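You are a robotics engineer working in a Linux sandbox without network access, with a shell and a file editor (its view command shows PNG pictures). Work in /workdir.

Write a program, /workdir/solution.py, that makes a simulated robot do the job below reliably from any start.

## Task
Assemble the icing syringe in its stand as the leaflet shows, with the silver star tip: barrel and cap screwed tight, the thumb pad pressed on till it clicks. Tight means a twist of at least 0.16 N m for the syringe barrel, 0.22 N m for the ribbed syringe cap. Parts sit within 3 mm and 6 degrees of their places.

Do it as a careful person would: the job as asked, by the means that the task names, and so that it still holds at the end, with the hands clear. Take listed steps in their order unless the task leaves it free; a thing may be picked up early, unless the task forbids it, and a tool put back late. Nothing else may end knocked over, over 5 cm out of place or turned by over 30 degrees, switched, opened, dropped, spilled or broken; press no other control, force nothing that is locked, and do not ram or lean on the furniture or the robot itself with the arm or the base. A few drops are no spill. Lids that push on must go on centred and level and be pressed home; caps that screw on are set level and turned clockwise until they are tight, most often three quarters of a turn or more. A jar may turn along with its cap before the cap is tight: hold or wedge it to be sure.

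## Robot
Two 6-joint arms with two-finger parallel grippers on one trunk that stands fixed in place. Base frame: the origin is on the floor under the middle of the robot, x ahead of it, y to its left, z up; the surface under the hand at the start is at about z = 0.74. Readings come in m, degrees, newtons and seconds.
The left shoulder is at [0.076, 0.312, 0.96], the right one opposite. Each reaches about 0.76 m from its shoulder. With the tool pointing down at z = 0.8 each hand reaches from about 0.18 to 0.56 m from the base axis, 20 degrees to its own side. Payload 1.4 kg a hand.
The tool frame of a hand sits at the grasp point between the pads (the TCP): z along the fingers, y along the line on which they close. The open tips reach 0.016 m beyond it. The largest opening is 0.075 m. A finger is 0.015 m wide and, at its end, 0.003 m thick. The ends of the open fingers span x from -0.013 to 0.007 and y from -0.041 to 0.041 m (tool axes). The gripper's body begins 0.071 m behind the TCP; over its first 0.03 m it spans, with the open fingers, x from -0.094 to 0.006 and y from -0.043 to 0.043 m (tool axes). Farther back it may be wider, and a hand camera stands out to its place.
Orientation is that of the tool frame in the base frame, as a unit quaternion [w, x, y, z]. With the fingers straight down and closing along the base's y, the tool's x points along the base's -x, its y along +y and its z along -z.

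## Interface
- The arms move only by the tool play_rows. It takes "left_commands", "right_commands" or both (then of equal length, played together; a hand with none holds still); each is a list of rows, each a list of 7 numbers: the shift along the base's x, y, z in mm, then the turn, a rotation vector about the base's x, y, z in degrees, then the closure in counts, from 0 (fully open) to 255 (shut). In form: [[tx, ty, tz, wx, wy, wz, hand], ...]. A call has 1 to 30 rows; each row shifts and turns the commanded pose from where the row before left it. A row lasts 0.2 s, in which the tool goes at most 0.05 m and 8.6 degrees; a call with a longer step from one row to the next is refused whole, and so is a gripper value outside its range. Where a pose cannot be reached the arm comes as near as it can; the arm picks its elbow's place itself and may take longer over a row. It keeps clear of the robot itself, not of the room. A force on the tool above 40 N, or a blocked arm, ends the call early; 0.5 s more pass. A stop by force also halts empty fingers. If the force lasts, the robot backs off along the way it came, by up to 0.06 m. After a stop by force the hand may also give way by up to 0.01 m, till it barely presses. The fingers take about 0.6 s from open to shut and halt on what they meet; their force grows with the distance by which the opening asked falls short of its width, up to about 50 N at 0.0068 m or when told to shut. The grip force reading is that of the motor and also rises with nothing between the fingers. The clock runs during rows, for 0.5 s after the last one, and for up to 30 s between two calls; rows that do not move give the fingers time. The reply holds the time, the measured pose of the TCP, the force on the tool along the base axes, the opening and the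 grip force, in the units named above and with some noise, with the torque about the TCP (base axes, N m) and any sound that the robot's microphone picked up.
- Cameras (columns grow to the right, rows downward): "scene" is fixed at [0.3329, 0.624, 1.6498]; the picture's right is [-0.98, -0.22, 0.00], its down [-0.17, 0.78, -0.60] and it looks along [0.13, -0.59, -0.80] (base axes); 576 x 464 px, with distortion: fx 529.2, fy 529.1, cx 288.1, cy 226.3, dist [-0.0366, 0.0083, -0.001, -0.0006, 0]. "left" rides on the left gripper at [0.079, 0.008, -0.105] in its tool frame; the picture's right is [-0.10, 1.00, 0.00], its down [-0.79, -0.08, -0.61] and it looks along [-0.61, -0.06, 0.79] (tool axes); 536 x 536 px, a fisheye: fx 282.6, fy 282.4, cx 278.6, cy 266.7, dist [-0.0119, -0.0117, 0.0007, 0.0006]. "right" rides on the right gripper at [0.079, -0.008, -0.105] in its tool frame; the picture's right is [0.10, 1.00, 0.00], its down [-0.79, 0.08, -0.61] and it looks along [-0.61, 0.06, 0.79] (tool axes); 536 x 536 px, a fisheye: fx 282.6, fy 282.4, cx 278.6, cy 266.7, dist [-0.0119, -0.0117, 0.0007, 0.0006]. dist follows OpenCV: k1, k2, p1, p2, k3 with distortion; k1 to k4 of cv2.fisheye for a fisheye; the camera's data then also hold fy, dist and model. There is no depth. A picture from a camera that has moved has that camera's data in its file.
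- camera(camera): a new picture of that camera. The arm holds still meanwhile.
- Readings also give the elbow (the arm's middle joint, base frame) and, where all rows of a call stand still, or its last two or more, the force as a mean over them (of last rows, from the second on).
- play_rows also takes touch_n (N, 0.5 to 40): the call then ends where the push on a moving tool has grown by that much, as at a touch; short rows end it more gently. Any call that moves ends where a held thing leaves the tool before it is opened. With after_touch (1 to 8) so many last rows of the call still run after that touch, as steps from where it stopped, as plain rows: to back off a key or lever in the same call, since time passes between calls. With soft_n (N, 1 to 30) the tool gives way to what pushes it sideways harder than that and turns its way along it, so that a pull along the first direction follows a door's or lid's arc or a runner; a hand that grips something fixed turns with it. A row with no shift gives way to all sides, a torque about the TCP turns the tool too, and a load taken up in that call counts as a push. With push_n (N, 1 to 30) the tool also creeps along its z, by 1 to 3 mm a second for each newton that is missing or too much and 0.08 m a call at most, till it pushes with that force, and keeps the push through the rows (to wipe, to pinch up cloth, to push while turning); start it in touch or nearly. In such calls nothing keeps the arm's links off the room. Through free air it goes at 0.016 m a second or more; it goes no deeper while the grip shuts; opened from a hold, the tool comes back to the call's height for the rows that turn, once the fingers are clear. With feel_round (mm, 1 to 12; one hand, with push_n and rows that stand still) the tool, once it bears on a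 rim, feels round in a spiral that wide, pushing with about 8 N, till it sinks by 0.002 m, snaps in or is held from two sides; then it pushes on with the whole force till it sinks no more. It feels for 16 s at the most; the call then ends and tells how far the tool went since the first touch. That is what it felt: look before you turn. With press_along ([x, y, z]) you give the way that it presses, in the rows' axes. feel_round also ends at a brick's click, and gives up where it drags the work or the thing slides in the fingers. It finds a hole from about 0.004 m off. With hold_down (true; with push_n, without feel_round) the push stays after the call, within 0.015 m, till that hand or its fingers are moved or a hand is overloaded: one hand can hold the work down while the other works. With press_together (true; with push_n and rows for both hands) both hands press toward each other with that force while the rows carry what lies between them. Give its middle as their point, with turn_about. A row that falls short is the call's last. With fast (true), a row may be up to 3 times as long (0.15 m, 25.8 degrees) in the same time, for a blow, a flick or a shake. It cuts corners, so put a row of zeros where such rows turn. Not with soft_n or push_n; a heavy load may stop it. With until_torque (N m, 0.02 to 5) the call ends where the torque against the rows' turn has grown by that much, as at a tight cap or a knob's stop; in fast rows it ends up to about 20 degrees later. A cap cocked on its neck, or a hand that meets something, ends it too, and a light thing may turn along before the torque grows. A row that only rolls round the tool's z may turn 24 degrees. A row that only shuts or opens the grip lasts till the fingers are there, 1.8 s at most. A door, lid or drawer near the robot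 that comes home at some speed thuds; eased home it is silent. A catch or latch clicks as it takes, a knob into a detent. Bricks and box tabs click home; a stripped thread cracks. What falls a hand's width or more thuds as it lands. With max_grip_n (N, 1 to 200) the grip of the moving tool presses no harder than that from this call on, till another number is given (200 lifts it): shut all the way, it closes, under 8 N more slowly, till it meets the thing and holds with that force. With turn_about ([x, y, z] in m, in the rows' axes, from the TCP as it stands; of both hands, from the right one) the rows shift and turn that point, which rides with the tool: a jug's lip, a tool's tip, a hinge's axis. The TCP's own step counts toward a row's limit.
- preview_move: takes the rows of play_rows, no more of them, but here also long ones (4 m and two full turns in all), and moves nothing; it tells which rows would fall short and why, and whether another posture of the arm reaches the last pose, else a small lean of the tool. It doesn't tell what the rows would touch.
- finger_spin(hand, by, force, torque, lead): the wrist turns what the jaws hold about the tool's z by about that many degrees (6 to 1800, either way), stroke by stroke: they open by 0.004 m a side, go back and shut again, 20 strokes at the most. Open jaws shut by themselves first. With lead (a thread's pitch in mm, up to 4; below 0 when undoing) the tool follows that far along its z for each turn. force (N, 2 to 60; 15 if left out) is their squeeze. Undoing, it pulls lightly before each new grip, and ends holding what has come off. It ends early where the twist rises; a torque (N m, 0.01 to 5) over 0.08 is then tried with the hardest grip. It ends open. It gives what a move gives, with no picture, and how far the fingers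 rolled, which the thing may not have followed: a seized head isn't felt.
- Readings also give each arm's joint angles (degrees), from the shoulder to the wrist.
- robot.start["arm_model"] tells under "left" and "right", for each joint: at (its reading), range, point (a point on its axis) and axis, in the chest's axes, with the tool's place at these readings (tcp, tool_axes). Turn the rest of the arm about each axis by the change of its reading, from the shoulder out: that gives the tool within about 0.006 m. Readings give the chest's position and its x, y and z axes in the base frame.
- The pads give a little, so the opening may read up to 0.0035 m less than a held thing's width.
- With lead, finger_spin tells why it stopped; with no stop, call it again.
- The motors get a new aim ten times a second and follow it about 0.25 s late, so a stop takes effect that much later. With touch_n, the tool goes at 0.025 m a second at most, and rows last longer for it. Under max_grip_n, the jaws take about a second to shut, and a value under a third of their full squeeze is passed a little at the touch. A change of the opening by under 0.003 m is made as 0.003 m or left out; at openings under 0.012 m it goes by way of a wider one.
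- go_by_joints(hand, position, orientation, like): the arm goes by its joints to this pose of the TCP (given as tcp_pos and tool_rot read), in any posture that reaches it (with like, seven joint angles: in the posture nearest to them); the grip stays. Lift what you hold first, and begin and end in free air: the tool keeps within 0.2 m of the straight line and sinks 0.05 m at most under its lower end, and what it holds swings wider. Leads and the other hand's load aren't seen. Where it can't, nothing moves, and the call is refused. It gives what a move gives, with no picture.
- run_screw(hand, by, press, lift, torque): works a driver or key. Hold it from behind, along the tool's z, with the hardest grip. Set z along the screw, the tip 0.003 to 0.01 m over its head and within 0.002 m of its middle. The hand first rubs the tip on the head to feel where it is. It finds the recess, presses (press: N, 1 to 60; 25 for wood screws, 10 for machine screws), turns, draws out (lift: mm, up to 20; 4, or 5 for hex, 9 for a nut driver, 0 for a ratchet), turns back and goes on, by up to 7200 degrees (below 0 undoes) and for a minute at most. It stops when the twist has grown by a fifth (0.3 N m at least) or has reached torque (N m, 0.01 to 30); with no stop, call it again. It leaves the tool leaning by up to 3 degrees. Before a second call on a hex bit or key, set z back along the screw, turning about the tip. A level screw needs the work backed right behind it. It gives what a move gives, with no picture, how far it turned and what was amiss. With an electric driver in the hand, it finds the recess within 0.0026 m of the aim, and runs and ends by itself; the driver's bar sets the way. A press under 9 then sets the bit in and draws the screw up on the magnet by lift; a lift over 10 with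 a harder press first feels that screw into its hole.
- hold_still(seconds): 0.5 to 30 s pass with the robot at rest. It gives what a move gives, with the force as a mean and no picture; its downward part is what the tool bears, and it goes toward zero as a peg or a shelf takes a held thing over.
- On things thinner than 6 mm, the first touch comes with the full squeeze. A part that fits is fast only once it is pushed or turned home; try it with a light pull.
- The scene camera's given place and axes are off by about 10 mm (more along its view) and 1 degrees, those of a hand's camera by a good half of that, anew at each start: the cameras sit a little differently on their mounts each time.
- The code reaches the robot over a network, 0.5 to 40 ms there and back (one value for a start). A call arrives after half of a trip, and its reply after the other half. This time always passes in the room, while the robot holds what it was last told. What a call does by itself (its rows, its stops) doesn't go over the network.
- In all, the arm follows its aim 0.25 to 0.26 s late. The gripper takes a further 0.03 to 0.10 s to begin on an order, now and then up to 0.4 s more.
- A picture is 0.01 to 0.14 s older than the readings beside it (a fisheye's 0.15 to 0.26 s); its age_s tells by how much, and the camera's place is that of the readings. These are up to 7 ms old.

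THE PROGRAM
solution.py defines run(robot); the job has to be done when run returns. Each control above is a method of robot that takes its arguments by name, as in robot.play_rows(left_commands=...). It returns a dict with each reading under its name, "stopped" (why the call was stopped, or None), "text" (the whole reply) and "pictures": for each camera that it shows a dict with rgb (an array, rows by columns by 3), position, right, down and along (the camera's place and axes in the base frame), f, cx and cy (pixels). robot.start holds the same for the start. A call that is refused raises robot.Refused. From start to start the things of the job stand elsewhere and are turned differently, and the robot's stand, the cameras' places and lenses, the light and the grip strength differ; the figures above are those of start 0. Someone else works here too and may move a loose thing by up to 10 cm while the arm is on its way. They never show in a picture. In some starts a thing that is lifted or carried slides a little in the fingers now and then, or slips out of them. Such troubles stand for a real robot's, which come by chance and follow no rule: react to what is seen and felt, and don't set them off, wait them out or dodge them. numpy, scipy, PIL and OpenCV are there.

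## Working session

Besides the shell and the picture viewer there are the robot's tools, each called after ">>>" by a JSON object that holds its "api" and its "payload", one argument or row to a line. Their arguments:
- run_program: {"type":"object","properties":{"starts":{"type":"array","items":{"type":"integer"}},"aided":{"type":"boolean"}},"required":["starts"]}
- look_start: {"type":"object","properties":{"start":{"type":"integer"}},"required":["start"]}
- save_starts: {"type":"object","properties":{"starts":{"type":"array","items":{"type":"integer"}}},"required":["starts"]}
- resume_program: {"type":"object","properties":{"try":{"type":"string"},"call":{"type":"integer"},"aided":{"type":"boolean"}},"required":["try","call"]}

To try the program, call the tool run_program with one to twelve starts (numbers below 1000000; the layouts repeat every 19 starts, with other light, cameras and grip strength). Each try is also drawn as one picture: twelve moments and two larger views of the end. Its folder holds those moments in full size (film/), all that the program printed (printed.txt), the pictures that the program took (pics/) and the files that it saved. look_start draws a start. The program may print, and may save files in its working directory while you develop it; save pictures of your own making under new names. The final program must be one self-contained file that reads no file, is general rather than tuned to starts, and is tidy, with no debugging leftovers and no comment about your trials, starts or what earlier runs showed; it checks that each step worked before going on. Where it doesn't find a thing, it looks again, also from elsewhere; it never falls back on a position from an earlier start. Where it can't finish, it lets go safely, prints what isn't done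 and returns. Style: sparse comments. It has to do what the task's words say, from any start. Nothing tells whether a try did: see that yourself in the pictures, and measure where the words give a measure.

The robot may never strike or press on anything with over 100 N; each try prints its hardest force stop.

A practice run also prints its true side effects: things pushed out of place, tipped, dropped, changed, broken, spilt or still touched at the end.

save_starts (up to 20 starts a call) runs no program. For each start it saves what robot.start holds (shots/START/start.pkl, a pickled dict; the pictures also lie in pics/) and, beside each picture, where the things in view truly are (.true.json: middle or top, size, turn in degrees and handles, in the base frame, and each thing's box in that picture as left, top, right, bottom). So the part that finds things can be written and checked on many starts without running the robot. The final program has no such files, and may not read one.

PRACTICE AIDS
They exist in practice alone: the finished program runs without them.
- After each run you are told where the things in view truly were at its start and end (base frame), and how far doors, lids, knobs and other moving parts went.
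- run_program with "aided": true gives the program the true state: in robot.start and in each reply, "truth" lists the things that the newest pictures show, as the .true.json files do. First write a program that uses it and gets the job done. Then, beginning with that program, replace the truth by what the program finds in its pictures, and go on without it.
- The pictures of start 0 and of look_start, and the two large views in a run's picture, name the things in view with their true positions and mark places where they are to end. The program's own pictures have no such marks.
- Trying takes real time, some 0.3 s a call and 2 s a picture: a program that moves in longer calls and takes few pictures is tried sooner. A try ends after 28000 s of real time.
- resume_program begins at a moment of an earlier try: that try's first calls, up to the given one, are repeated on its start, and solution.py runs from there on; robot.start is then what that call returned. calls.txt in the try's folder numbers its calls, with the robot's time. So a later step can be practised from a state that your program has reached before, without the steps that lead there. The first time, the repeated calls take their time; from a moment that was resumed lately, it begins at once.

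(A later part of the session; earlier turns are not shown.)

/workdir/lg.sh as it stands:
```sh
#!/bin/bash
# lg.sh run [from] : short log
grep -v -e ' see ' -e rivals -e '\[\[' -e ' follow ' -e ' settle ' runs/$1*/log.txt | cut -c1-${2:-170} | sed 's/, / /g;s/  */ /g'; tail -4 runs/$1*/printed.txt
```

>>> {"api": "resume_program", "payload": {
  "try": "runs/023_start1",
  "call": 36,
  "aided": true
}}

```text
start 1: the program ran to its end; ended at 234 s after 97 calls; force stops 0; side effects: syringe barrel is still touched; picture: runs/025_start1/film.png
truly, at the start (base frame, m): syringe stand middle [0.507, 0.015, 0.782], turned -179.0 degrees; six-sided syringe nose middle [0.573, 0.199, 0.765], turned 12.0 degrees; collared star tip middle [0.477, 0.221, 0.776], turned 9.0 degrees; chilled buttercream roll middle [0.562, 0.369, 0.781], turned -111.0 degrees; syringe plunger middle [0.515, -0.355, 0.792], turned 176.0 degrees; winged finger grip middle [0.559, -0.204, 0.754], turned -79.0 degrees; syringe barrel middle [0.46, 0.32, 0.772], turned 109.0 degrees; ribbed syringe cap middle [0.522, -0.3, 0.758], turned -90.0 degrees; thumb pad middle [0.59, -0.324, 0.76], turned -45.0 degrees; collared plain tip middle [0.522, 0.237, 0.781], turned -90.0 degrees
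truly, at the end (base frame, m): syringe stand middle [0.276, -0.026, 0.772], turned 121.0 degrees; six-sided syringe nose middle [0.276, -0.026, 0.811], turned -59.0 degrees; collared star tip middle [0.276, -0.026, 0.808], turned -140.0 degrees; chilled buttercream roll middle [0.562, 0.369, 0.781], turned -111.0 degrees; syringe plunger middle [0.515, -0.355, 0.792], turned 176.0 degrees; winged finger grip middle [0.559, -0.204, 0.754], turned -79.0 degrees; syringe barrel middle [0.274, -0.025, 0.903], turned 68.0 degrees; ribbed syringe cap middle [0.522, -0.3, 0.758], turned -90.0 degrees; thumb pad middle [0.59, -0.324, 0.76], turned -45.0 degrees; syringe parts board middle [0.522, 0.0, 0.763], turned -90.0 degrees; collared plain tip middle [0.522, 0.237, 0.78], turned -90.0 degrees
```

```bash
cd /workdir && ./lg.sh 025
```

```text
c36 t0 p16 pick nose left 2.653 beta 0 [0. 0. 0.0383]
c44 t102 p19 at grasp [0.3 -0.7 -1.3 | -0.2 0.1 -0.0]
c46 t104 p19 settled [-0.1 0.8 -1.1 | -0.2 0.3 0.1]
c47 t105 p19 gap 0.0317 0.0334 25.1
c49 t107 p20 in hand [-1.1 0.2 -0.1 | -0.2 -0.0 -0.1] gap 0.0317
c49 t107 p20 place True 0.4331
c51 t114 p21 before [0.4 -0.7 15.8 | -0.0 -0.2 0.1] nose true [ 0. -1. 96.] yaw -179 tilt 0 believed [ 0.3 -0.6 94.2]
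c53 t116 p22 before [2.1 -2.7 8.4 | -0.9 -1.0 0.2] nose true [ 2. -3. 89.] yaw -179 tilt 2 believed [ 1.8 -2.3 86.9]
c57 t120 p22 landed [-0.2 0.5 -3.5 | 0.3 0.1 0.2]
c58 t121 p22 lowered [0.0 0.4 -0.9 | 0.3 -0.0 0.1]
c62 t125 p23 DONE nose nose true [ 0. 0. 71.] yaw -179 tilt 0 believed [-0.1 0.1 70. ]
c62 t125 p23 === checkpoint nose
c62 t125 p23 pick tip left 1.575 beta 0 [0. 0. 0.062]
c69 t135 p26 at grasp [-2.1 -0.5 -0.5 | -0.1 0.3 -0.1]
c73 t138 p26 settled [-1.5 -0.1 0.1 | -0.2 0.2 0.0]
c74 t140 p26 gap 0.0223 0.024 21.6
c76 t141 p27 in hand [-1.1 -0.1 0.5 | 0.2 0.9 -0.0] gap 0.0223
c76 t141 p27 place True 0.6325
c79 t149 p28 before [-0.6 -3.3 13.5 | -0.9 0.2 -0.0] tip true [ 0. -2. 124.] yaw -261 tilt 1 believed [ -0.5 -2.7 124. ]
c81 t151 p29 before [1.2 -2.0 9.6 | -1.4 -0.7 0.1] tip true [ 1. -1. 120.] yaw -261 tilt 2 believed [ 0.9 -1.3 120.1]
c89 t158 p29 landed [-1.1 2.2 -5.7 | 0.7 0.5 -0.4]
c90 t160 p29 lowered [-2.5 -0.4 -4.7 | 0.3 0.3 -0.2]
c94 t164 p30 DONE tip tip true [ 0. 0. 68.] yaw -261 tilt 0 believed [-0.3 0.1 68. ]
c94 t164 p30 === checkpoint tip
c94 t164 p30 pick barrel left 3.144 beta 84 [-0.003 0. 0.1113]
c102 t180 p33 at grasp [-1.8 0.1 -1.6 | 0.2 0.6 -0.3]
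c106 t183 p33 settled [0.3 0.5 -0.3 | 0.2 0.1 -0.4]
c107 t184 p33 gap 0.0384 0.0388 24.2
c109 t186 p34 in hand [1.5 -1.1 -0.4 | -0.1 0.4 -0.6] gap 0.0384
c109 t186 p34 place False 2.6
c114 t198 p36 above [-1.6 2.3 2.2 | 0.8 0.2 0.1]
c115 t200 p36 down [-0.5 -0.5 0.4 | -0.1 -0.0 -0.2]
c119 t204 p37 left [-1.4 -0.4 0.1 | -0.1 0.2 -0.1]
c119 t204 p37 pick barrel right 0.4634 beta 0 [0. 0. 0.0629]
c128 t226 p40 at grasp [0.6 0.3 -0.3 | 0.2 0.0 0.3]
c128 t226 p40 settled [0.6 0.3 -0.3 | 0.2 0.0 0.3]
c129 t228 p40 gap 0.0433 0.044 23.7
c131 t230 p41 in hand [0.3 -0.3 0.5 | 0.3 0.1 0.0] gap 0.0433
c131 t230 p41 place True 0.2471
c132 t234 p41 === checkpoint overbarrel
c133 t234 p42 barrel true [ -2. 1. 163.] yaw -53 tilt 1 believed [ -2.9 0.8 164.1]
```

```bash
cd /workdir && ls && wc -l src/*.py && cat solution.py
```

```text
__pycache__
board.pkl
bundle.pkl
dims.json
dv.py
ex.py
kin.py
lg.sh
models.py
mont.py
off.py
ov.py
ovm.py
pics
pl.py
runs
shots
solution.py
src
start0
sv.py
t1.py
t10.py
t11.py
t12.py
t13.py
t2.py
t3.py
t4.py
t5.py
t6.py
t7.py
t8.py
t9.py
t_board.py
t_bundle.py
t_dims.py
t_finger.py
t_show.py
truth.py
v
  168 src/arm.py
  142 src/belief.py
   71 src/chain.py
   71 src/devlog.py
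  135 src/find.py
   92 src/geo.py
  170 src/grasp.py
   82 src/hand.py
   62 src/job.py
   26 src/lens.py
   50 src/parts.py
  100 src/route.py
   84 src/scene.py
  120 src/shape.py
   97 src/view.py
  137 src/work.py
 1607 total
import sys,os
os.environ['OMP_NUM_THREADS']=os.environ['OPENBLAS_NUM_THREADS']='1'
sys.path[:0]=['/workdir/src']
from devlog import *
from job import *
def run(robot):
    robot=begin(robot)
    w=restore('/workdir/runs/023_start1/ck_stand.pkl',robot);w.__class__=Job
    for n in('nose','tip'):
        w.put_in(n);checkpoint(w,n)
    arm=w.fetch('barrel');checkpoint(w,'overbarrel')
    w.look(arm);note(tru(w.scene,'barrel'))
```

```bash
cd /workdir && cat src/job.py src/work.py
```

```text
from work import *

# For each part: the height of its foot in the stand once in place, where the hand lets go of it, where it first
# meets its mate, and where it is clear of everything (mm), and how far the fingers may lean from its axis.
SEATS = {'nose': (56, 56, 64, 81, 180),
         'tip': (41.8, 47, 84, 100, 180),
         'barrel': (76, 82, 86, 110, 1),
         'roll': (95, 145, 186, 202, 180),
         'plunger': (157, 162, 187, 202, 180),
         'grip': (168.3, 171, 188, 253, 180),
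         'cap': (177, 183, 188, 253, 1),
         'pad': (233, 233, 241, 255, 25)}


class Job(Worker):
    def fetch(self, name):
        """Bring a part over the stand. Gives the arm and the part's turn relative to the stand."""
        _, release, _, clear, steepest = np.array(SEATS[name]) / [1000, 1000, 1000, 1000, 1]
        stand = self.scene['stand']
        turns = spin(Z, rad(np.arange(0, 180, 15) if name == 'grip' else [0]))
        arm, T = self.bring(self.scene[name], stand.pose @ pose(turns, release * Z), clear - release, steepest)
        self.turn = (inv(stand.pose) @ T)[:3, :3]
        self.travel(arm, self.tool_for(arm, self.level(clear)))
        return arm

    def level(self, z, aside=(0, 0)):
        return self.scene['stand'].pose @ pose(self.turn, [*aside, z])

    def height(self, thing):
        return (inv(self.scene['stand'].pose) @ thing.pose)[2, 3]

    def lower(self, arm, z, newtons):
        thing = arm.held
        path = arm.line(self.tool_for(arm, self.level(z)), 0.004)[0]
        arm.follow(path, np.r_[-newtons * Z, 0, 0, 0], (inv(arm.pose) @ thing.pose)[:3, 3], rest=False)
        note('lowered', offset(self.level(z), thing.pose))

    def enter(self, arm, z, aside):
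        """Line the held part up and land it where it meets its mate, at height z."""
        for height in (0.01, 0.004):
            self.look(arm)
            note('before', offset(self.level(z), arm.held.pose), tru(self.scene, arm.held.name))
            self.line_up(arm, self.level(z, aside), np.zeros(3), height, 0.15 * height * 1000)
        self.land(arm, self.level(z, aside), np.zeros(3), 0.003, 1.5)
        note('landed', offset(self.level(z), arm.held.pose))

    def put_in(self, name):
        thing = self.scene[name]
        seat, release, meet, clear, _ = np.array(SEATS[name]) / 1000
        arm = self.fetch(name)
        for aside in [(0, 0), (0, 0), *polygon(0.0012, 3), *polygon(0.002, 4, 1)]:
            self.enter(arm, meet, aside)
            self.lower(arm, release - 0.001, 2)
            if self.height(thing) < release + 0.003:
                break
            thing.loosen(spread(1, 2))
            self.straight(arm, self.tool_for(arm, self.level(meet + 0.01)), 0.004)
        self.let_go(arm)
        thing.put(self.level(seat), spread(0.5, 1), self.scene['stand'])
        self.straight(arm, arm.pose @ BACK)
        self.look(arm)
        note('DONE', name, tru(self.scene, name))
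from scene import *
from find import *
from grasp import *

SURVEY = [(0.47, 0.5, 0.93, 12), (0.48, 0.3, 0.93, 12), (0.47, 0.08, 0.93, 12), (0.33, 0.12, 0.94, 0)]
PARK = 0.27, 0.43, 0.97, 0
SQUEEZE = {'roll': 4, 'stand': 50}


class Worker:
    """Looks for parts, picks them up and puts them down."""

    def __init__(self, robot):
        self.scene = Scene(robot)
        self.views = list(self.scene.first_views)

    def look(self, arm):
        if arm.held:
            arm.held.loosen(spread(0.4, 2 if arm.held.name == 'stand' else 0.5))
        for thing in self.scene.things.values():
            if thing.name in RESTS and thing.parent is self.scene['board']:
                rolls = thing.known and abs(thing.pose[2, 2]) < 0.7
                thing.loosen(spread(np.array([0.6, 0.6, 0.1]), 0.7) if rolls else spread(0.05, 0.05))
        view = self.scene.see(arm, self.scene.prepare(arm, arm.picture()))
        self.views = self.views[-11:] + [view]
        return view

    def travel(self, arm, T):
        q, slack = arm.solve(T)
        if slack < 0:
            raise Stuck('a pose is out of reach of the %s arm' % arm.side)
        if abs(q - arm.q).max() > rad(1.5) and not arm.follow(Room(self.scene, arm).route(q)):
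            raise Stuck('the %s arm was stopped on its way' % arm.side)

    def hover(self, arm, x, y, z, lean):
        p = np.array([x, y * arm.sign, z])
        d = p - arm.chain.base
        self.travel(arm, pose(leaning(0.5 * deg(np.arctan2(d[1], d[0])), lean), p))

    def park(self, arm):
        self.hover(arm, *PARK)

    def straight(self, arm, T, step=0.008):
        path, slack = arm.line(T, step)
        if slack < -1 or not arm.follow(path):
            raise Stuck('the %s arm cannot go straight on' % arm.side)

    def survey(self):
        for arm in self.scene.arms:
            for stop in SURVEY:
                self.hover(arm, *stop)
                self.look(arm)
            self.park(arm)
        search = self.scene.search(self.views)
        leaflet = self.scene['leaflet']
        leaflet.put(search.leaflet(leaflet, self.scene['board'])[1], spread(4, 1), self.scene['board'])
        search.claim(leaflet)
        for name in RESTS:
            merit, T = search.part(self.scene[name])
            note('found', name, merit, T[:3, 3])
            self.scene.lay(self.scene[name], T, spread(3, 4))
            search.claim(self.scene[name])

    def pick(self, thing, arm, G, width):
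        if arm.closure != arm.counts(width + PLAY):
            arm.set_gap(width + PLAY)
        self.park(self.scene.other(arm))
        self.travel(arm, thing.pose @ G @ BACK)
        self.look(arm)
        self.straight(arm, thing.pose @ G @ pose(p=[0, 0, -0.015]))
        self.look(arm)
        self.straight(arm, thing.pose @ G, 0.004)
        self.look(arm)
        note('at grasp', offset(thing.pose @ G, arm.pose))
        arm.settle(thing.pose @ G, (thing.pose @ G)[:3, 3], spread(np.array([1.5, 1.5, 1.2]), 2))
        note('settled', offset(thing.pose @ G, arm.pose))
        arm.set_gap(0, SQUEEZE.get(thing.name, 25))
        note('gap', arm.gap, width, arm.reply[arm.side + '_grasp_force'])
        self.scene.attach(thing, arm, G)
        arm.bearing = True
        self.straight(arm, shifted(arm.pose, 0.03 * Z))
        self.look(arm)
        note('in hand', offset(inv(G), inv(arm.pose) @ thing.pose), 'gap', arm.gap)

    def tool_for(self, arm, T):
        return T @ inv(arm.held.pose) @ arm.pose

    def set_down(self, arm, T):
        thing = arm.held
        self.travel(arm, self.tool_for(arm, shifted(T, 0.03 * Z)))
        self.look(arm)
        self.straight(arm, self.tool_for(arm, shifted(T, 0.006 * Z)))
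        self.look(arm)
        note('above', offset(T, thing.pose))
        self.straight(arm, self.tool_for(arm, shifted(T, -0.003 * Z)), 0.003)
        arm.bearing = False
        note('down', offset(T, thing.pose))
        self.let_go(arm)
        self.scene.lay(thing, thing.pose, spread(2, 3))
        self.straight(arm, arm.pose @ BACK)
        self.look(arm)
        note('left', offset(T, thing.pose))

    def let_go(self, arm):
        thing, arm.held = arm.held, None
        thing.put(thing.pose, spread(2, 3), self.scene['board'])
        arm.relax()
        arm.set_gap(arm.gap + PLAY + 0.002)

    def bring(self, thing, goals, rise, steepest=180):
        """Get the part into a hand that can take it to a goal. Gives the arm and the goal."""
        plan = Plan(self.scene, thing, goals, rise, steepest)
        for _ in range(5):
            arm, G, width = plan.pick()
            note('pick', thing.name, arm.side, plan.cost, 'beta', angle(G[:3, 2], -Z), apply(G, [0, 0, 0]))
            self.pick(thing, arm, G, width)
            T, final = plan.place(arm)
            note('place', final, plan.cost)
            if final:
                return arm, T
            self.set_down(arm, T)

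    def line_up(self, arm, T, face, height=0.004, allow=0.6):
        """Hold the part just above pose T, so that the shoulder alone lands the given point of it there."""
        point = apply(T, face)
        q = arm.solve(self.tool_for(arm, T))[0]
        q[1] += height / arm.motion_at(point, q)[2, 1]
        above = arm.links(q)[2]
        if abs(offset(arm.pose, above)[:3]).max() > 0.003:
            self.straight(arm, above, 0.004)
        return arm.settle(above, apply(above @ inv(self.tool_for(arm, T)), point),
                          spread(np.array([allow, allow, 400 * height]), np.array([1.3, 1.3, 0.7])), True)

    def land(self, arm, T, face, depth, newtons):
        q, point = arm.q.copy(), apply(arm.held.pose, face)
        q[1] += (apply(T, face)[2] - depth - point[2]) / arm.motion_at(point)[2, 1]
        arm.go(arm.commands(q, np.eye(6)[1], np.r_[-newtons * Z, 0, 0, 0], apply(inv(arm.pose), point)))
```

```bash
cd /workdir && cat src/arm.py src/chain.py src/parts.py src/scene.py src/devlog.py
```

```text
from belief import *
from chain import *

NONE = np.zeros(6)
STAND_WEIGHT = 12.5


class Arm:
    """One arm. Poses are true ones in the room's frame; joint angles are those that the motors read."""
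    STIFFNESS = np.array([80, 80, 80, 12, 10, 10])
    GRAIN = rad([0.08, 0.3, 0.22, 0.3, 0.3, 0.3])
    STICK = rad([0, 0.1, 0.05, 0.22, 0.2, 0.25])
    DRIFT = rad([0.15, 0.05, 0.05, 0.5, 0.5, 0.35])
    PIVOT = pose(p=[0.5, 0, 0.8])

    def __init__(self, robot, side, belief):
        self.robot, self.side, self.belief = robot, side, belief
        self.sign = 1 if side == 'left' else -1
        self.chain = Chain(robot.start['arm_model'][side], side)
        self.offsets = belief.claim(rad([0.5, 0.15, 0.15, 3, 1.5, 3]))
        self.drift = belief.claim(self.DRIFT)
        self.footing = belief.claim(spread(np.array([10, 4, 3]), 0.5))
        self.mount, self.cast = MOUNTS[side], np.zeros(3, np.float32)
        self.closure, self.held, self.bearing = 0, None, False
        self.limits = self.chain.range + rad([[0.5, 0.5, 20, 0.5, 0.5, 0.5], [-0.5] * 6])
        self.read(robot.start)
        self.aim, self.seen_at = self.chain.forward(self.q), self.q

    def read(self, reply):
        self.reply = reply
        q = self.chain.angles(reply[self.side + '_joint angles'])
        J = self.chain.jacobian(q)[:3]
        miss = reply[self.side + '_tcp_pos'] - self.chain.forward(q)[:3, 3]
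        self.q = q + J.T @ np.linalg.solve(J @ J.T + 0.01 * np.eye(3), miss)
        self.gap = reply[self.side + '_finger_gap']
        self.force = np.array(reply[self.side + '_force'])

    def errors(self):
        x = self.belief.x
        return nudged(self.PIVOT, x[self.footing]) @ inv(self.PIVOT), x[self.offsets] + x[self.drift]

    def links(self, q):
        W, error = self.errors()
        points, axes, T = self.chain.links(q + error)
        return apply(W, points), axes @ W[:3, :3].T, W @ T

    def solve(self, T):
        W, error = self.errors()
        return self.chain.inverse(inv(W) @ T, error)

    @property
    def pose(self):
        return self.links(self.q)[2]

    def jacobian(self):
        points, axes, _ = self.links(self.q)
        J = np.zeros((6, len(self.belief.x)))
        J[:, self.offsets] = J[:, self.drift] = np.c_[np.cross(points, axes), axes].T
        J[:, self.footing] = twists(np.eye(3), self.PIVOT[:3, 3])
        return J

    def motion_at(self, point, q=None):
        """How a point that rides with the hand shifts, and the hand turns, with each joint."""
        points, axes, _ = self.links(self.q if q is None else q)
        return np.c_[np.cross(axes, point - points), axes].T

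    def picture(self):
        view = View(self.robot.camera(camera=self.side)['pictures'][self.side])
        way = norm(self.q - self.seen_at)
        keep = np.full(6, np.exp(-way ** 2 - 0.2 * way))
        keep[0] *= 0.5 if abs(self.q - self.seen_at)[0] > rad(0.1) else 0.97
        self.belief.fade(self.drift, keep, self.DRIFT * np.sqrt(1.01 - keep ** 2))
        self.seen_at = self.q
        return view

    def commands(self, q, way, push=NONE, point=(0, 0, 0)):
        """Motor aims that lead each joint by its friction, bear the load and push with a wrench at a point of the tool."""
        points, axes, T = self.links(q)
        torques = self.torques(points, axes, apply(T, np.array([point])), np.asarray(push))
        if self.held and self.held.name == 'stand' and self.bearing:
            torques += self.torques(points, axes, apply(T @ inv(self.pose), self.held.centre[None]), np.r_[STAND_WEIGHT * Z, 0, 0, 0])
        width, middle = self.chain.friction(q, torques)
        return np.clip(q + middle + way * width + torques / self.STIFFNESS, *self.limits)

    @staticmethod
    def torques(points, axes, point, wrench):
        return np.sum(axes * (np.cross(point - points, wrench[..., None, :3]) + wrench[..., None, 3:]), -1)

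    def go(self, command):
        """Give the motors one aim, in absolute terms."""
        self.aim = self.chain.forward(command)
        quaternion = Rotation.from_matrix(self.aim[:3, :3]).as_quat()[[3, 0, 1, 2]]
        self.read(self.robot.go_by_joints(hand=self.side, position=self.aim[:3, 3].tolist(), orientation=quaternion.tolist()))

    def relax(self):
        self.go(self.commands(self.q, 0))

    def play(self, commands):
        """Play motor aims, one a row. Tells whether they all ran."""
        rows, aims = [], [self.aim]
        for T in self.chain.forward(commands):
            d = offset(aims[-1], T)
            n = int(max(norm(d[:3]) / 0.045, deg(norm(d[3:])) / 8)) + 1
            rows += [[*map(float, d[:3] * 1000 / n), *map(float, deg(d[3:]) / n), self.closure]] * n
            aims += [nudged(aims[-1], d * (i + 1) / n) for i in range(n)]
        for i in range(0, len(rows), 30):
            self.read(self.robot.play_rows(**{self.side + '_commands': rows[i:i + 30]}))
            if self.reply['stopped'] or 'out of reach' in self.reply['text']:
                self.relax()
                return False
        self.aim = aims[-1]
        return True

    def follow(self, path, push=NONE, point=(0, 0, 0), rest=True):
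        """Go through joint angles, pushing all the while, and then let the joints rest."""
        ways, anchor, way = [], self.q, np.zeros(6)
        for q, ahead in zip(path, [*path[1:], path[-1]]):
            moves = abs(ahead - anchor) > self.GRAIN / 2
            way, anchor = np.where(moves, np.sign(ahead - anchor), way), np.where(moves, q, anchor)
            ways.append(way)
        commands = self.commands(path, np.array(ways), push, point)
        done = self.play(np.array([*commands, commands[-1], *[commands[-1], self.commands(path[-1], 0)] * rest]))
        note('      follow', self.side[0], len(path), 'miss', np.round(deg(self.q - path[-1]), 2).tolist(), 'way', way.astype(int).tolist(), 'F', self.force.tolist())
        return done

    def line(self, goal, step=0.008, start=None):
        """Joint angles along a straight line to a pose, and their least slack."""
        start = self.pose if start is None else start
        d = offset(start, goal)
        n = int(max(norm(d[:3]) / step, norm(d[3:]) / step * 0.15)) + 1
        path, slack = self.solve(np.array([nudged(start, d * (i + 1) / n) for i in range(n)]))
        return path, slack.min()

    def sweep(self, goal, start=None):
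        """Joint angles along an eased straight line of the joints."""
        start = self.q if start is None else start
        n = int(np.max(deg(abs(goal - start)) / [3, 3, 3, 5, 5, 7])) + 2
        t = np.arange(1, n + 1) / n
        return start + np.outer(0.6 * t + 0.4 * (0.5 - 0.5 * np.cos(np.pi * t)), goal - start)

    def settle(self, goal, point, allow, slant=False, tries=6):
        """Bring a point of the hand within the allowed error, moving only such joints as help.
        With slant, what counts is where the point would land if the shoulder alone lowered it."""
        choices = (np.arange(1, 64)[:, None] >> np.arange(6)) & 1
        for _ in range(tries + 1):
            here = apply(self.pose @ inv(goal), point)
            J, W = self.motion_at(here), np.eye(6)
            if slant:
                W[:2, 2] = -J[:2, 1] / J[2, 1]
            miss = W @ np.r_[point - here, offset(self.pose, goal)[3:]] / allow
            note('      settle', miss * allow)
            if abs(miss).max() < 1 or _ == tries:
                return abs(miss).max() < 1
            J = W @ J / allow[:, None] * choices[:, None]
            Jt = np.swapaxes(J, 1, 2)
            steps = np.linalg.solve(Jt @ J + np.eye(6) / rad(3) ** 2, (Jt @ miss)[..., None])[..., 0]
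            steps = np.sign(steps) * np.maximum(abs(steps), self.GRAIN) * choices
            cost = np.sum(((J @ steps[..., None])[..., 0] - miss) ** 2, 1) + np.sum((J * self.GRAIN * 0.6) ** 2, (1, 2))
            step = steps[np.argmin(cost)]
            self.go(self.commands(self.q + step + np.sign(step) * self.STICK, np.sign(step)))
            self.relax()

    def counts(self, gap):
        return int(np.clip(round((OPEN - gap) / OPEN * 255), 0, 255))

    def set_gap(self, gap, newtons=200):
        self.closure = self.counts(gap)
        self.read(self.robot.play_rows(**{self.side + '_commands': [[0] * 6 + [self.closure]]}, max_grip_n=newtons))
from geo import *


class Chain:
    """Closed-form kinematics of one arm, in angles that mean the same for both arms."""
    USED = [0, 1, 3, 4, 5, 6]
    ZERO = rad([0, 0, 90, 90, 90, 0])
    SHOULDER = np.array([0.02, 0.96])
    UPPER, FORE, WRIST = 0.264, np.array([0.245, 0.06]), 0.074
    TCP = np.array([0.044, 0.0, 0.1663])
    WEIGHTS = np.array([9.8, 10.8, 4.4, 7.4]) * (np.arange(6)[:, None] < [2, 3, 4, 6])

    def __init__(self, model, side):
        self.base = np.array([*model['point'][0][:2], 0.0])
        self.sign = np.array([-1, 1, 1, 1, 1, 1] if side == 'left' else [1, 1, 1, 1, -1, -1])
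        self.range = np.sort((rad(model['range'])[self.USED].T - self.ZERO) * self.sign, axis=0)

    def angles(self, reading):
        return (rad(reading)[self.USED] - self.ZERO) * self.sign

    def links(self, q):
        """Points on and directions of the six joint axes, and the tool's pose."""
        q = np.moveaxis(np.asarray(q, float), -1, 0)
        R1 = spin(Z, q[0])
        R2, R3, R4 = (R1 @ spin(Y, a) for a in np.cumsum(q[1:4], axis=0))
        R5 = R4 @ spin(X, q[4])
        R = R5 @ spin(Z, q[5]) @ DOWN
        shoulder = self.base + R1 @ [self.SHOULDER[0], 0, self.SHOULDER[1]]
        elbow = shoulder + R2 @ [0, 0, self.UPPER]
        pitch = elbow + R3 @ [self.FORE[0], 0, self.FORE[1]]
        wrist = pitch - R4 @ [0, 0, self.WRIST]
        points = np.stack([self.base + 0 * wrist, shoulder, elbow, pitch, wrist, wrist], -2)
        axes = np.stack([R1 @ Z, R1 @ Y, R1 @ Y, R1 @ Y, R4 @ X, R5 @ Z], -2)
        return points, axes, pose(R, wrist + R @ self.TCP)

    def forward(self, q):
        return self.links(q)[2]

    def jacobian(self, q):
        points, axes, T = self.links(q)
        return np.vstack([np.cross(axes, T[:3, 3] - points).T, axes.T])

    def friction(self, q, borne):
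        """Half width and middle of the band of commands within which each joint stays where it is."""
        points, axes, T = self.links(q)
        centres = np.concatenate([(points[..., 1:4, :] + points[..., 2:5, :]) / 2, points[..., 4:5, :] + 0.07 * T[..., None, :3, 2]], -2)
        levers = np.cross(centres[..., None, :, :] - points[..., None, :], -Z)
        load = np.sum(np.sum(levers * axes[..., None, :], -1) * self.WEIGHTS, -1)
        return (rad([0.48, 0.43, 1.05, 0.8, 0.88, 0.88] + abs(load - borne) * [0, 0.15, 0, 0.43, 0.5, 0]),
                rad([0, -0.08, -0.17, 0, 0, 0] - load * [0, 0.025, 0, 0.12, 0.9, 0]))

    def inverse(self, T, error=0):
        """Joint angles, and how many degrees they keep from their limits (negative: out of reach)."""
        R = T[..., :3, :3]
        wrist = T[..., :3, 3] - R @ self.TCP - self.base
        heading = np.arctan2(wrist[..., 1], wrist[..., 0])
        M = spin(Z, -heading) @ R @ DOWN
        pitch = np.arctan2(M[..., 0, 2], M[..., 2, 2])
        yaw = -np.arcsin(np.clip(M[..., 1, 2], -1, 1))
        roll = np.arctan2(M[..., 1, 0], M[..., 1, 1])
        r = norm(wrist[..., :2], axis=-1) + self.WRIST * np.sin(pitch) - self.SHOULDER[0]
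        h = wrist[..., 2] + self.WRIST * np.cos(pitch) - self.SHOULDER[1]
        fore = norm(self.FORE)
        cos = (r * r + h * h - self.UPPER ** 2 - fore ** 2) / (2 * self.UPPER * fore)
        bend = np.arccos(np.clip(cos, -1, 1))
        shoulder = np.arctan2(r, h) - np.arctan2(fore * np.sin(bend), self.UPPER + fore * np.cos(bend))
        elbow = bend - np.arctan2(*self.FORE)
        q = np.stack([heading, shoulder, elbow, pitch - shoulder - elbow, yaw, roll], -1) - error
        slack = deg(np.minimum(q - self.range[0], self.range[1] - q).min(-1))
        stretch = np.where(cos < 1, (deg(bend) - 16) / 2, -8 - 100 * (cos - 1))
        return q, np.minimum(slack, np.minimum(stretch, 200 * (norm(wrist[..., :2], axis=-1) - 0.07)))
from shape import *

TABLE, BOARD = 0.74, 0.75


def polygon(r, n, start=0.0):
    return [(r * np.cos(a), r * np.sin(a)) for a in start + np.arange(n) * 2 * np.pi / n]


def hexagon(flats):
    return polygon(flats / np.sqrt(3), 6, np.pi / 6)


def rectangle(x0, x1, y0, y1):
    return [(x0, y0), (x1, y0), (x1, y1), (x0, y1)]


def wings(r, w, reach):
    a = np.arcsin(w / r)
    half = [(reach - w + w * np.cos(t), w * np.sin(t)) for t in np.linspace(-np.pi / 2, np.pi / 2, 13)]
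    half += [(r * np.cos(t), r * np.sin(t)) for t in np.linspace(a, np.pi - a, 25)]
    return half + [(-x, -y) for x, y in half]


def shapes():
    posts = [([(0, 11), (3.7, 11), (3.7, 54), (0, 54)], p) for p in polygon(26.2, 6)]
    return {
        'table': Shape(prisms=[(rectangle(-322, 490, -681, 681), -40, -10)], step=15, voxel=5),
        'board': Shape(prisms=[(rectangle(-69.2, 69.2, -399.2, 399.2), -10, 0)], step=6, voxel=2),
        'block': Shape(prisms=[(rectangle(-20.1, 20.1, 162.2, 255.4), 0, 36)], step=2.5, voxel=1),
        'plain tip': Shape([([(0, 36), (9, 36), (9, 48), (12, 48), (12, 57), (8.5, 57), (8.5, 40), (0, 40)], (0, 237))]),
        'leaflet': Shape(prisms=[([(0, 0), (193, 0), (193, 3), (7, 3), (136, 262), (132, 265)], -210, 210)], step=8, voxel=2),
        'stand': Shape([([(0, 0), (60, 0), (60, 14.5), (0, 14.5)],),
                        ([(13.8, 52), (32.1, 52), (32.1, 64), (18, 64), (18, 56), (13.8, 56)],)] + posts,
                       cuts=[(hexagon(40.5), 56, 64.01)], step=2),
        'nose': Shape([([(9.3, 0), (13, 0), (13, 18), (16.7, 18), (16.7, 29.9), (9.3, 29.9)],)],
                      [(hexagon(40), 0, 19.7)], [(polygon(9.6, 24), -1, 19.9)]),
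        'tip': Shape([([(0, 0), (5.4, 0), (9.2, 35), (9.2, 44.1), (12, 44.1), (12, 53), (8.5, 53), (7, 20), (0, 20)],)]),
        'barrel': Shape([([(0, 0), (22, 0), (22, 92.3), (19.4, 92.3), (19.4, 112), (0, 112)],)],
                        lines=[(22, 25.4 + 14.06 * i) for i in range(5)], clear=True),
        'roll': Shape([([(0, 0), (13.4, 0), (16, 4), (16, 58), (13.4, 62), (0, 62)],)]),
        'plunger': Shape([([(0, 0), (14.5, 0), (16.5, 3), (16.5, 8.9), (6, 8.9), (6, 76), (3.9, 76), (3.9, 82),
                            (2.8, 84), (0, 84)],)]),
        'grip': Shape(prisms=[(wings(25.5, 9.2, 53), 0, 9)], cuts=[(polygon(19.6, 60), 0, 9)]),
        'cap': Shape([([(20, 0), (24.5, 0), (24.5, 17), (6.2, 17), (6.2, 15), (20, 15)],)]),
        'pad': Shape([([(4.4, 0), (8.8, 0), (8.8, 6), (16, 10.2), (16, 19.9), (0, 19.9), (0, 10), (4.4, 10)],)], step=1.2)}


COLOURS = {'table': 'wood', 'board': 'blue', 'block': 'odd', 'leaflet': 'odd', 'stand': 'odd', 'nose': 'pink',
           'barrel': 'odd', 'roll': 'green', 'plunger': 'white', 'grip': 'pink', 'cap': 'white', 'pad': 'pink'}
from arm import *
from find import *

WOOD = np.float32([5.13, 5.0, 4.74])


class Scene:
    def __init__(self, robot):
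        self.belief = Belief()
        self.arms = [Arm(robot, side, self.belief) for side in ('left', 'right')]
        self.things = {name: Thing(name, shape, self.belief) for name, shape in shapes().items()}
        views = [self.calibrate(arm, View(robot.start['pictures'][arm.side])) for arm in self.arms]
        self.find_board(views)
        self.first_views = [self.see(arm, view) for arm, view in zip(self.arms, views)]

    def __getitem__(self, name):
        return self.things[name]

    def other(self, arm):
        return self.arms[arm is self.arms[0]]

    def calibrate(self, arm, view):
        """Find the camera's place on the hand, and its colour cast from the bare table."""
        arm.mount = fit_mount([view], arm.side)
        self.prepare(arm, view)
        uv = view.project(grid(np.arange(0.27, 0.38, 0.005), np.arange(-0.45, 0.45, 0.01), [TABLE]))
        seen = sample(view.free, uv)[0] > 0.99
        arm.cast = view.cast = np.median(np.log(sample(view.image, uv)[0][seen] + 12), 0) - WOOD
        return view

    def prepare(self, arm, view):
        view.cast, view.pose = arm.cast, arm.pose @ arm.mount
        view.free *= 1 - hand_mask(view, arm.mount, arm.gap)
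        return view

    def find_board(self, views):
        P = grid(np.arange(-0.125, 0.13, 0.025), np.arange(-0.4875, 0.5, 0.025), [0])
        sign = np.where((abs(P[:, 0]) < 0.07) & (abs(P[:, 1]) < 0.4), 1, -1)
        places = grid(np.arange(0.38, 0.68, 0.01), np.arange(-0.25, 0.25, 0.01), [BOARD])
        score = sum(sample((v.cue('blue') - v.cue('wood')) * v.free, v.project(places[:, None] + P)) @ sign for v in views)
        T = pose(p=places[np.argmax(score)])
        self['board'].put(T, spread(np.array([30, 30, 0]), np.array([0, 0, 0.3])))
        for name in ('table', 'block', 'plain tip'):
            self[name].put(T, spread(0, 0), self['board'])

    def see(self, arm, view):
        """Correct the belief with one picture."""
        other, eye = self.other(arm), view.pose[:3, 3]
        back = inv(other.pose)
        hand = lambda P, eye: hand_hides(apply(back, P), apply(back, eye), other.gap)
        things = [t for t in self.things.values() if t.known]
        things = [t for t in things if angle(t.centre - eye, view.pose[:3, 2]) < 62 + deg(t.size / norm(t.centre - eye))]
        solid = [t for t in things if not t.shape.clear and t.name != 'table']
        sightings = [Sighting(view, t, [screen(s) for s in solid if s is not t and overlap(s, t, eye)] + [hand])
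                     for t in things]
        absorb(self.belief, arm, sightings)
        view.pose, view.sightings = arm.pose @ arm.mount, {s.thing.name: s for s in sightings}
        view.on_board = inv(self['board'].pose) @ view.pose
        seen(self, arm, view)
        return view

    def search(self, views):
        for view in views:
            view.pose = self['board'].pose @ view.on_board
        return Search(views, [t for t in self.things.values() if t.known and t.parent not in self.arms])

    def lay(self, thing, T, sigma):
        """Note a part as lying loose. One that stands about level on the table or the board is taken to do so exactly."""
        up = np.sign(T[2, 2]) * T[:3, 2]
        level = nudged(T @ pose(p=thing.middle), np.r_[0, 0, 0, rotvec(align(up, Z))]) @ pose(p=-thing.middle)
        lowest = apply(level, thing.shape.P)[:, 2].min()
        sunk = lowest - (BOARD if lowest > TABLE + 0.005 else TABLE)
        if angle(up, Z) < (6 if thing.size > 0.05 else 9) and abs(sunk) < 0.004:
            T, sigma = shifted(level, -sunk * Z), np.minimum(sigma, [1, 1, 0.0004, 0.02, 0.02, 1])
        thing.put(T, sigma, self['board'])

    def attach(self, thing, arm, G):
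        """Note a part as held: the jaws have centred it and turned it square to them."""
        T = inv(arm.pose) @ thing.pose
        held = apply(inv(G), [0, 0, 0]) - inv(G)[:3, 2] * inv(G)[:3, 2].dot(inv(G)[:3, 3])
        point, axis = apply(T @ G, held), unit(T[:3, 2] * [1, 0, 1])
        R = align(inv(G)[:3, 2], axis) @ inv(G)[:3, :3]
        thing.put(arm.pose @ pose(R, point * [1, 0, 1] - R @ apply(G, held)), spread(np.array([1.5, 0.3, 1.5]), np.array([1.5, 3, 1.5])), arm)
        arm.held = thing
"dev only: note() and seen() are injected as builtins"
import builtins,numpy as np,cv2,pickle,os,time,io
class Dev:
    out=None;calls=0;pics=0;t=0;echo=False;save=True;robot=None
def fmt(a):
    if isinstance(a,np.ndarray) and a.shape==(6,): return '[%.1f %.1f %.1f | %.1f %.1f %.1f]'%tuple(a*[1e3,1e3,1e3,57.3,57.3,57.3])
    if isinstance(a,np.ndarray): return np.array2string(a,precision=4,suppress_small=True,max_line_width=200)
    if isinstance(a,(float,np.floating)): return '%.4g'%a
    return str(a)
def note(*a):
    line='c%d t%.0f p%d  '%(Dev.calls,Dev.t,Dev.pics-1)+' '.join(fmt(x) for x in a)
    if Dev.out: Dev.out.write(line+'\n');Dev.out.flush()
    if Dev.echo: print(line)
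def overlay(view,sc=1):
    from geo import apply
    im=cv2.resize(view.rgb[...,::-1],None,fx=sc,fy=sc,interpolation=cv2.INTER_CUBIC)
    for n,s in view.sightings.items():
        if s.eye is None or not len(s.points[0]): continue
        uv=view.project(apply(s.thing.pose,s.points[0]))
        for u,v in uv: cv2.circle(im,(int((u+.5)*sc),int((v+.5)*sc)),0,(0,255,0) if s.score>.3 else (0,0,255),-1)
    return cv2.rotate(im,cv2.ROTATE_180)
def seen(scene,arm,view):
    Dev.pics+=1
    if Dev.out:
        os.makedirs('ov',exist_ok=True)
        cv2.imwrite('ov/%03d.jpg'%(Dev.pics-1),overlay(view,2),[1,88])
        note('   see',arm.side[0],' '.join('%s%.2f/%d'%(n[:3],s.score,s.count) for n,s in view.sightings.items() if s.count>=4 and n not in('plain tip',)))
        Dev.truth.update({NAMES.get(t['name'],t['name']):t for t in getattr(Dev,'last',{}).get('truth') or []})
NAMES={v:k for k,v in {'stand':'syringe stand','nose':'six-sided syringe nose','tip':'collared star tip','barrel':'syringe barrel','roll':'chilled buttercream roll','plunger':'syringe plunger','grip':'winged finger grip','cap':'ribbed syringe cap','pad':'thumb pad'}.items()}
Dev.truth={}
def tru(S,*names):
    "true and believed middle relative to the stand's foot, mm"
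    if 'stand' not in Dev.truth: return ''
    o=np.array(Dev.truth['stand']['centre'])-[0,0,.032];out=''
    for n in names:
        t=Dev.truth.get(n)
        if t: out+=' %s true %s yaw %d tilt %d, believed %s'%(n,np.round((np.array(t['centre'])-o)*1000),t['yaw']-Dev.truth['stand']['yaw'],t['tilt'],np.round((S[n].centre-S['stand'].centre+[0,0,.032])*1000,1))
    return out
builtins.tru=tru
builtins.note=note;builtins.seen=seen
class Proxy:
    def __init__(s,robot):
        s.r=robot;s.start=robot.start;s.Refused=robot.Refused
    def __getattr__(s,name):
        f=getattr(s.r,name)
        def call(**k):
            r=f(**k);Dev.calls+=1;Dev.t=r.get('t',Dev.t);Dev.last=r
            odd=[l for l in r.get('text','').split('\n') if l and not l.startswith(('t:','left_','right_','chest','left joints allow','right joints allow'))] if name!='camera' else []
            if odd or r.get('stopped'): note('   TEXT',name,r.get('stopped'),' / '.join(odd)[:400])
            return r
        return call
def dumps(obj):
    from shape import Shape
    from parts import shapes
    from view import View
    f=io.BytesIO();p=pickle.Pickler(f);names={id(t.shape):n for n,t in (obj.scene if hasattr(obj,'scene') else obj).things.items()}
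    p.persistent_id=lambda o:('shape',names[id(o)]) if isinstance(o,Shape) and id(o) in names else ('robot',0) if isinstance(o,Proxy) else ('none',0) if isinstance(o,View) else None
    p.dump(obj);return f.getvalue()
_S={}
def loads(b,robot=None):
    from parts import shapes
    if not _S: _S.update(shapes())
    u=pickle.Unpickler(io.BytesIO(b));u.persistent_load=lambda k:_S[k[1]] if k[0]=='shape' else robot if k[0]=='robot' else None
    return u.load()
def checkpoint(job,name):
    note('=== checkpoint',name)
    pickle.dump((dumps(job),Dev.calls,Dev.pics),open('ck_%s.pkl'%name,'wb'))
def restore(path,robot):
    b,Dev.calls,Dev.pics=pickle.load(open(path,'rb'));job=loads(b,robot);job.views=[];return job
def begin(robot):
    Dev.out=open('log.txt','w');return Proxy(robot)
```

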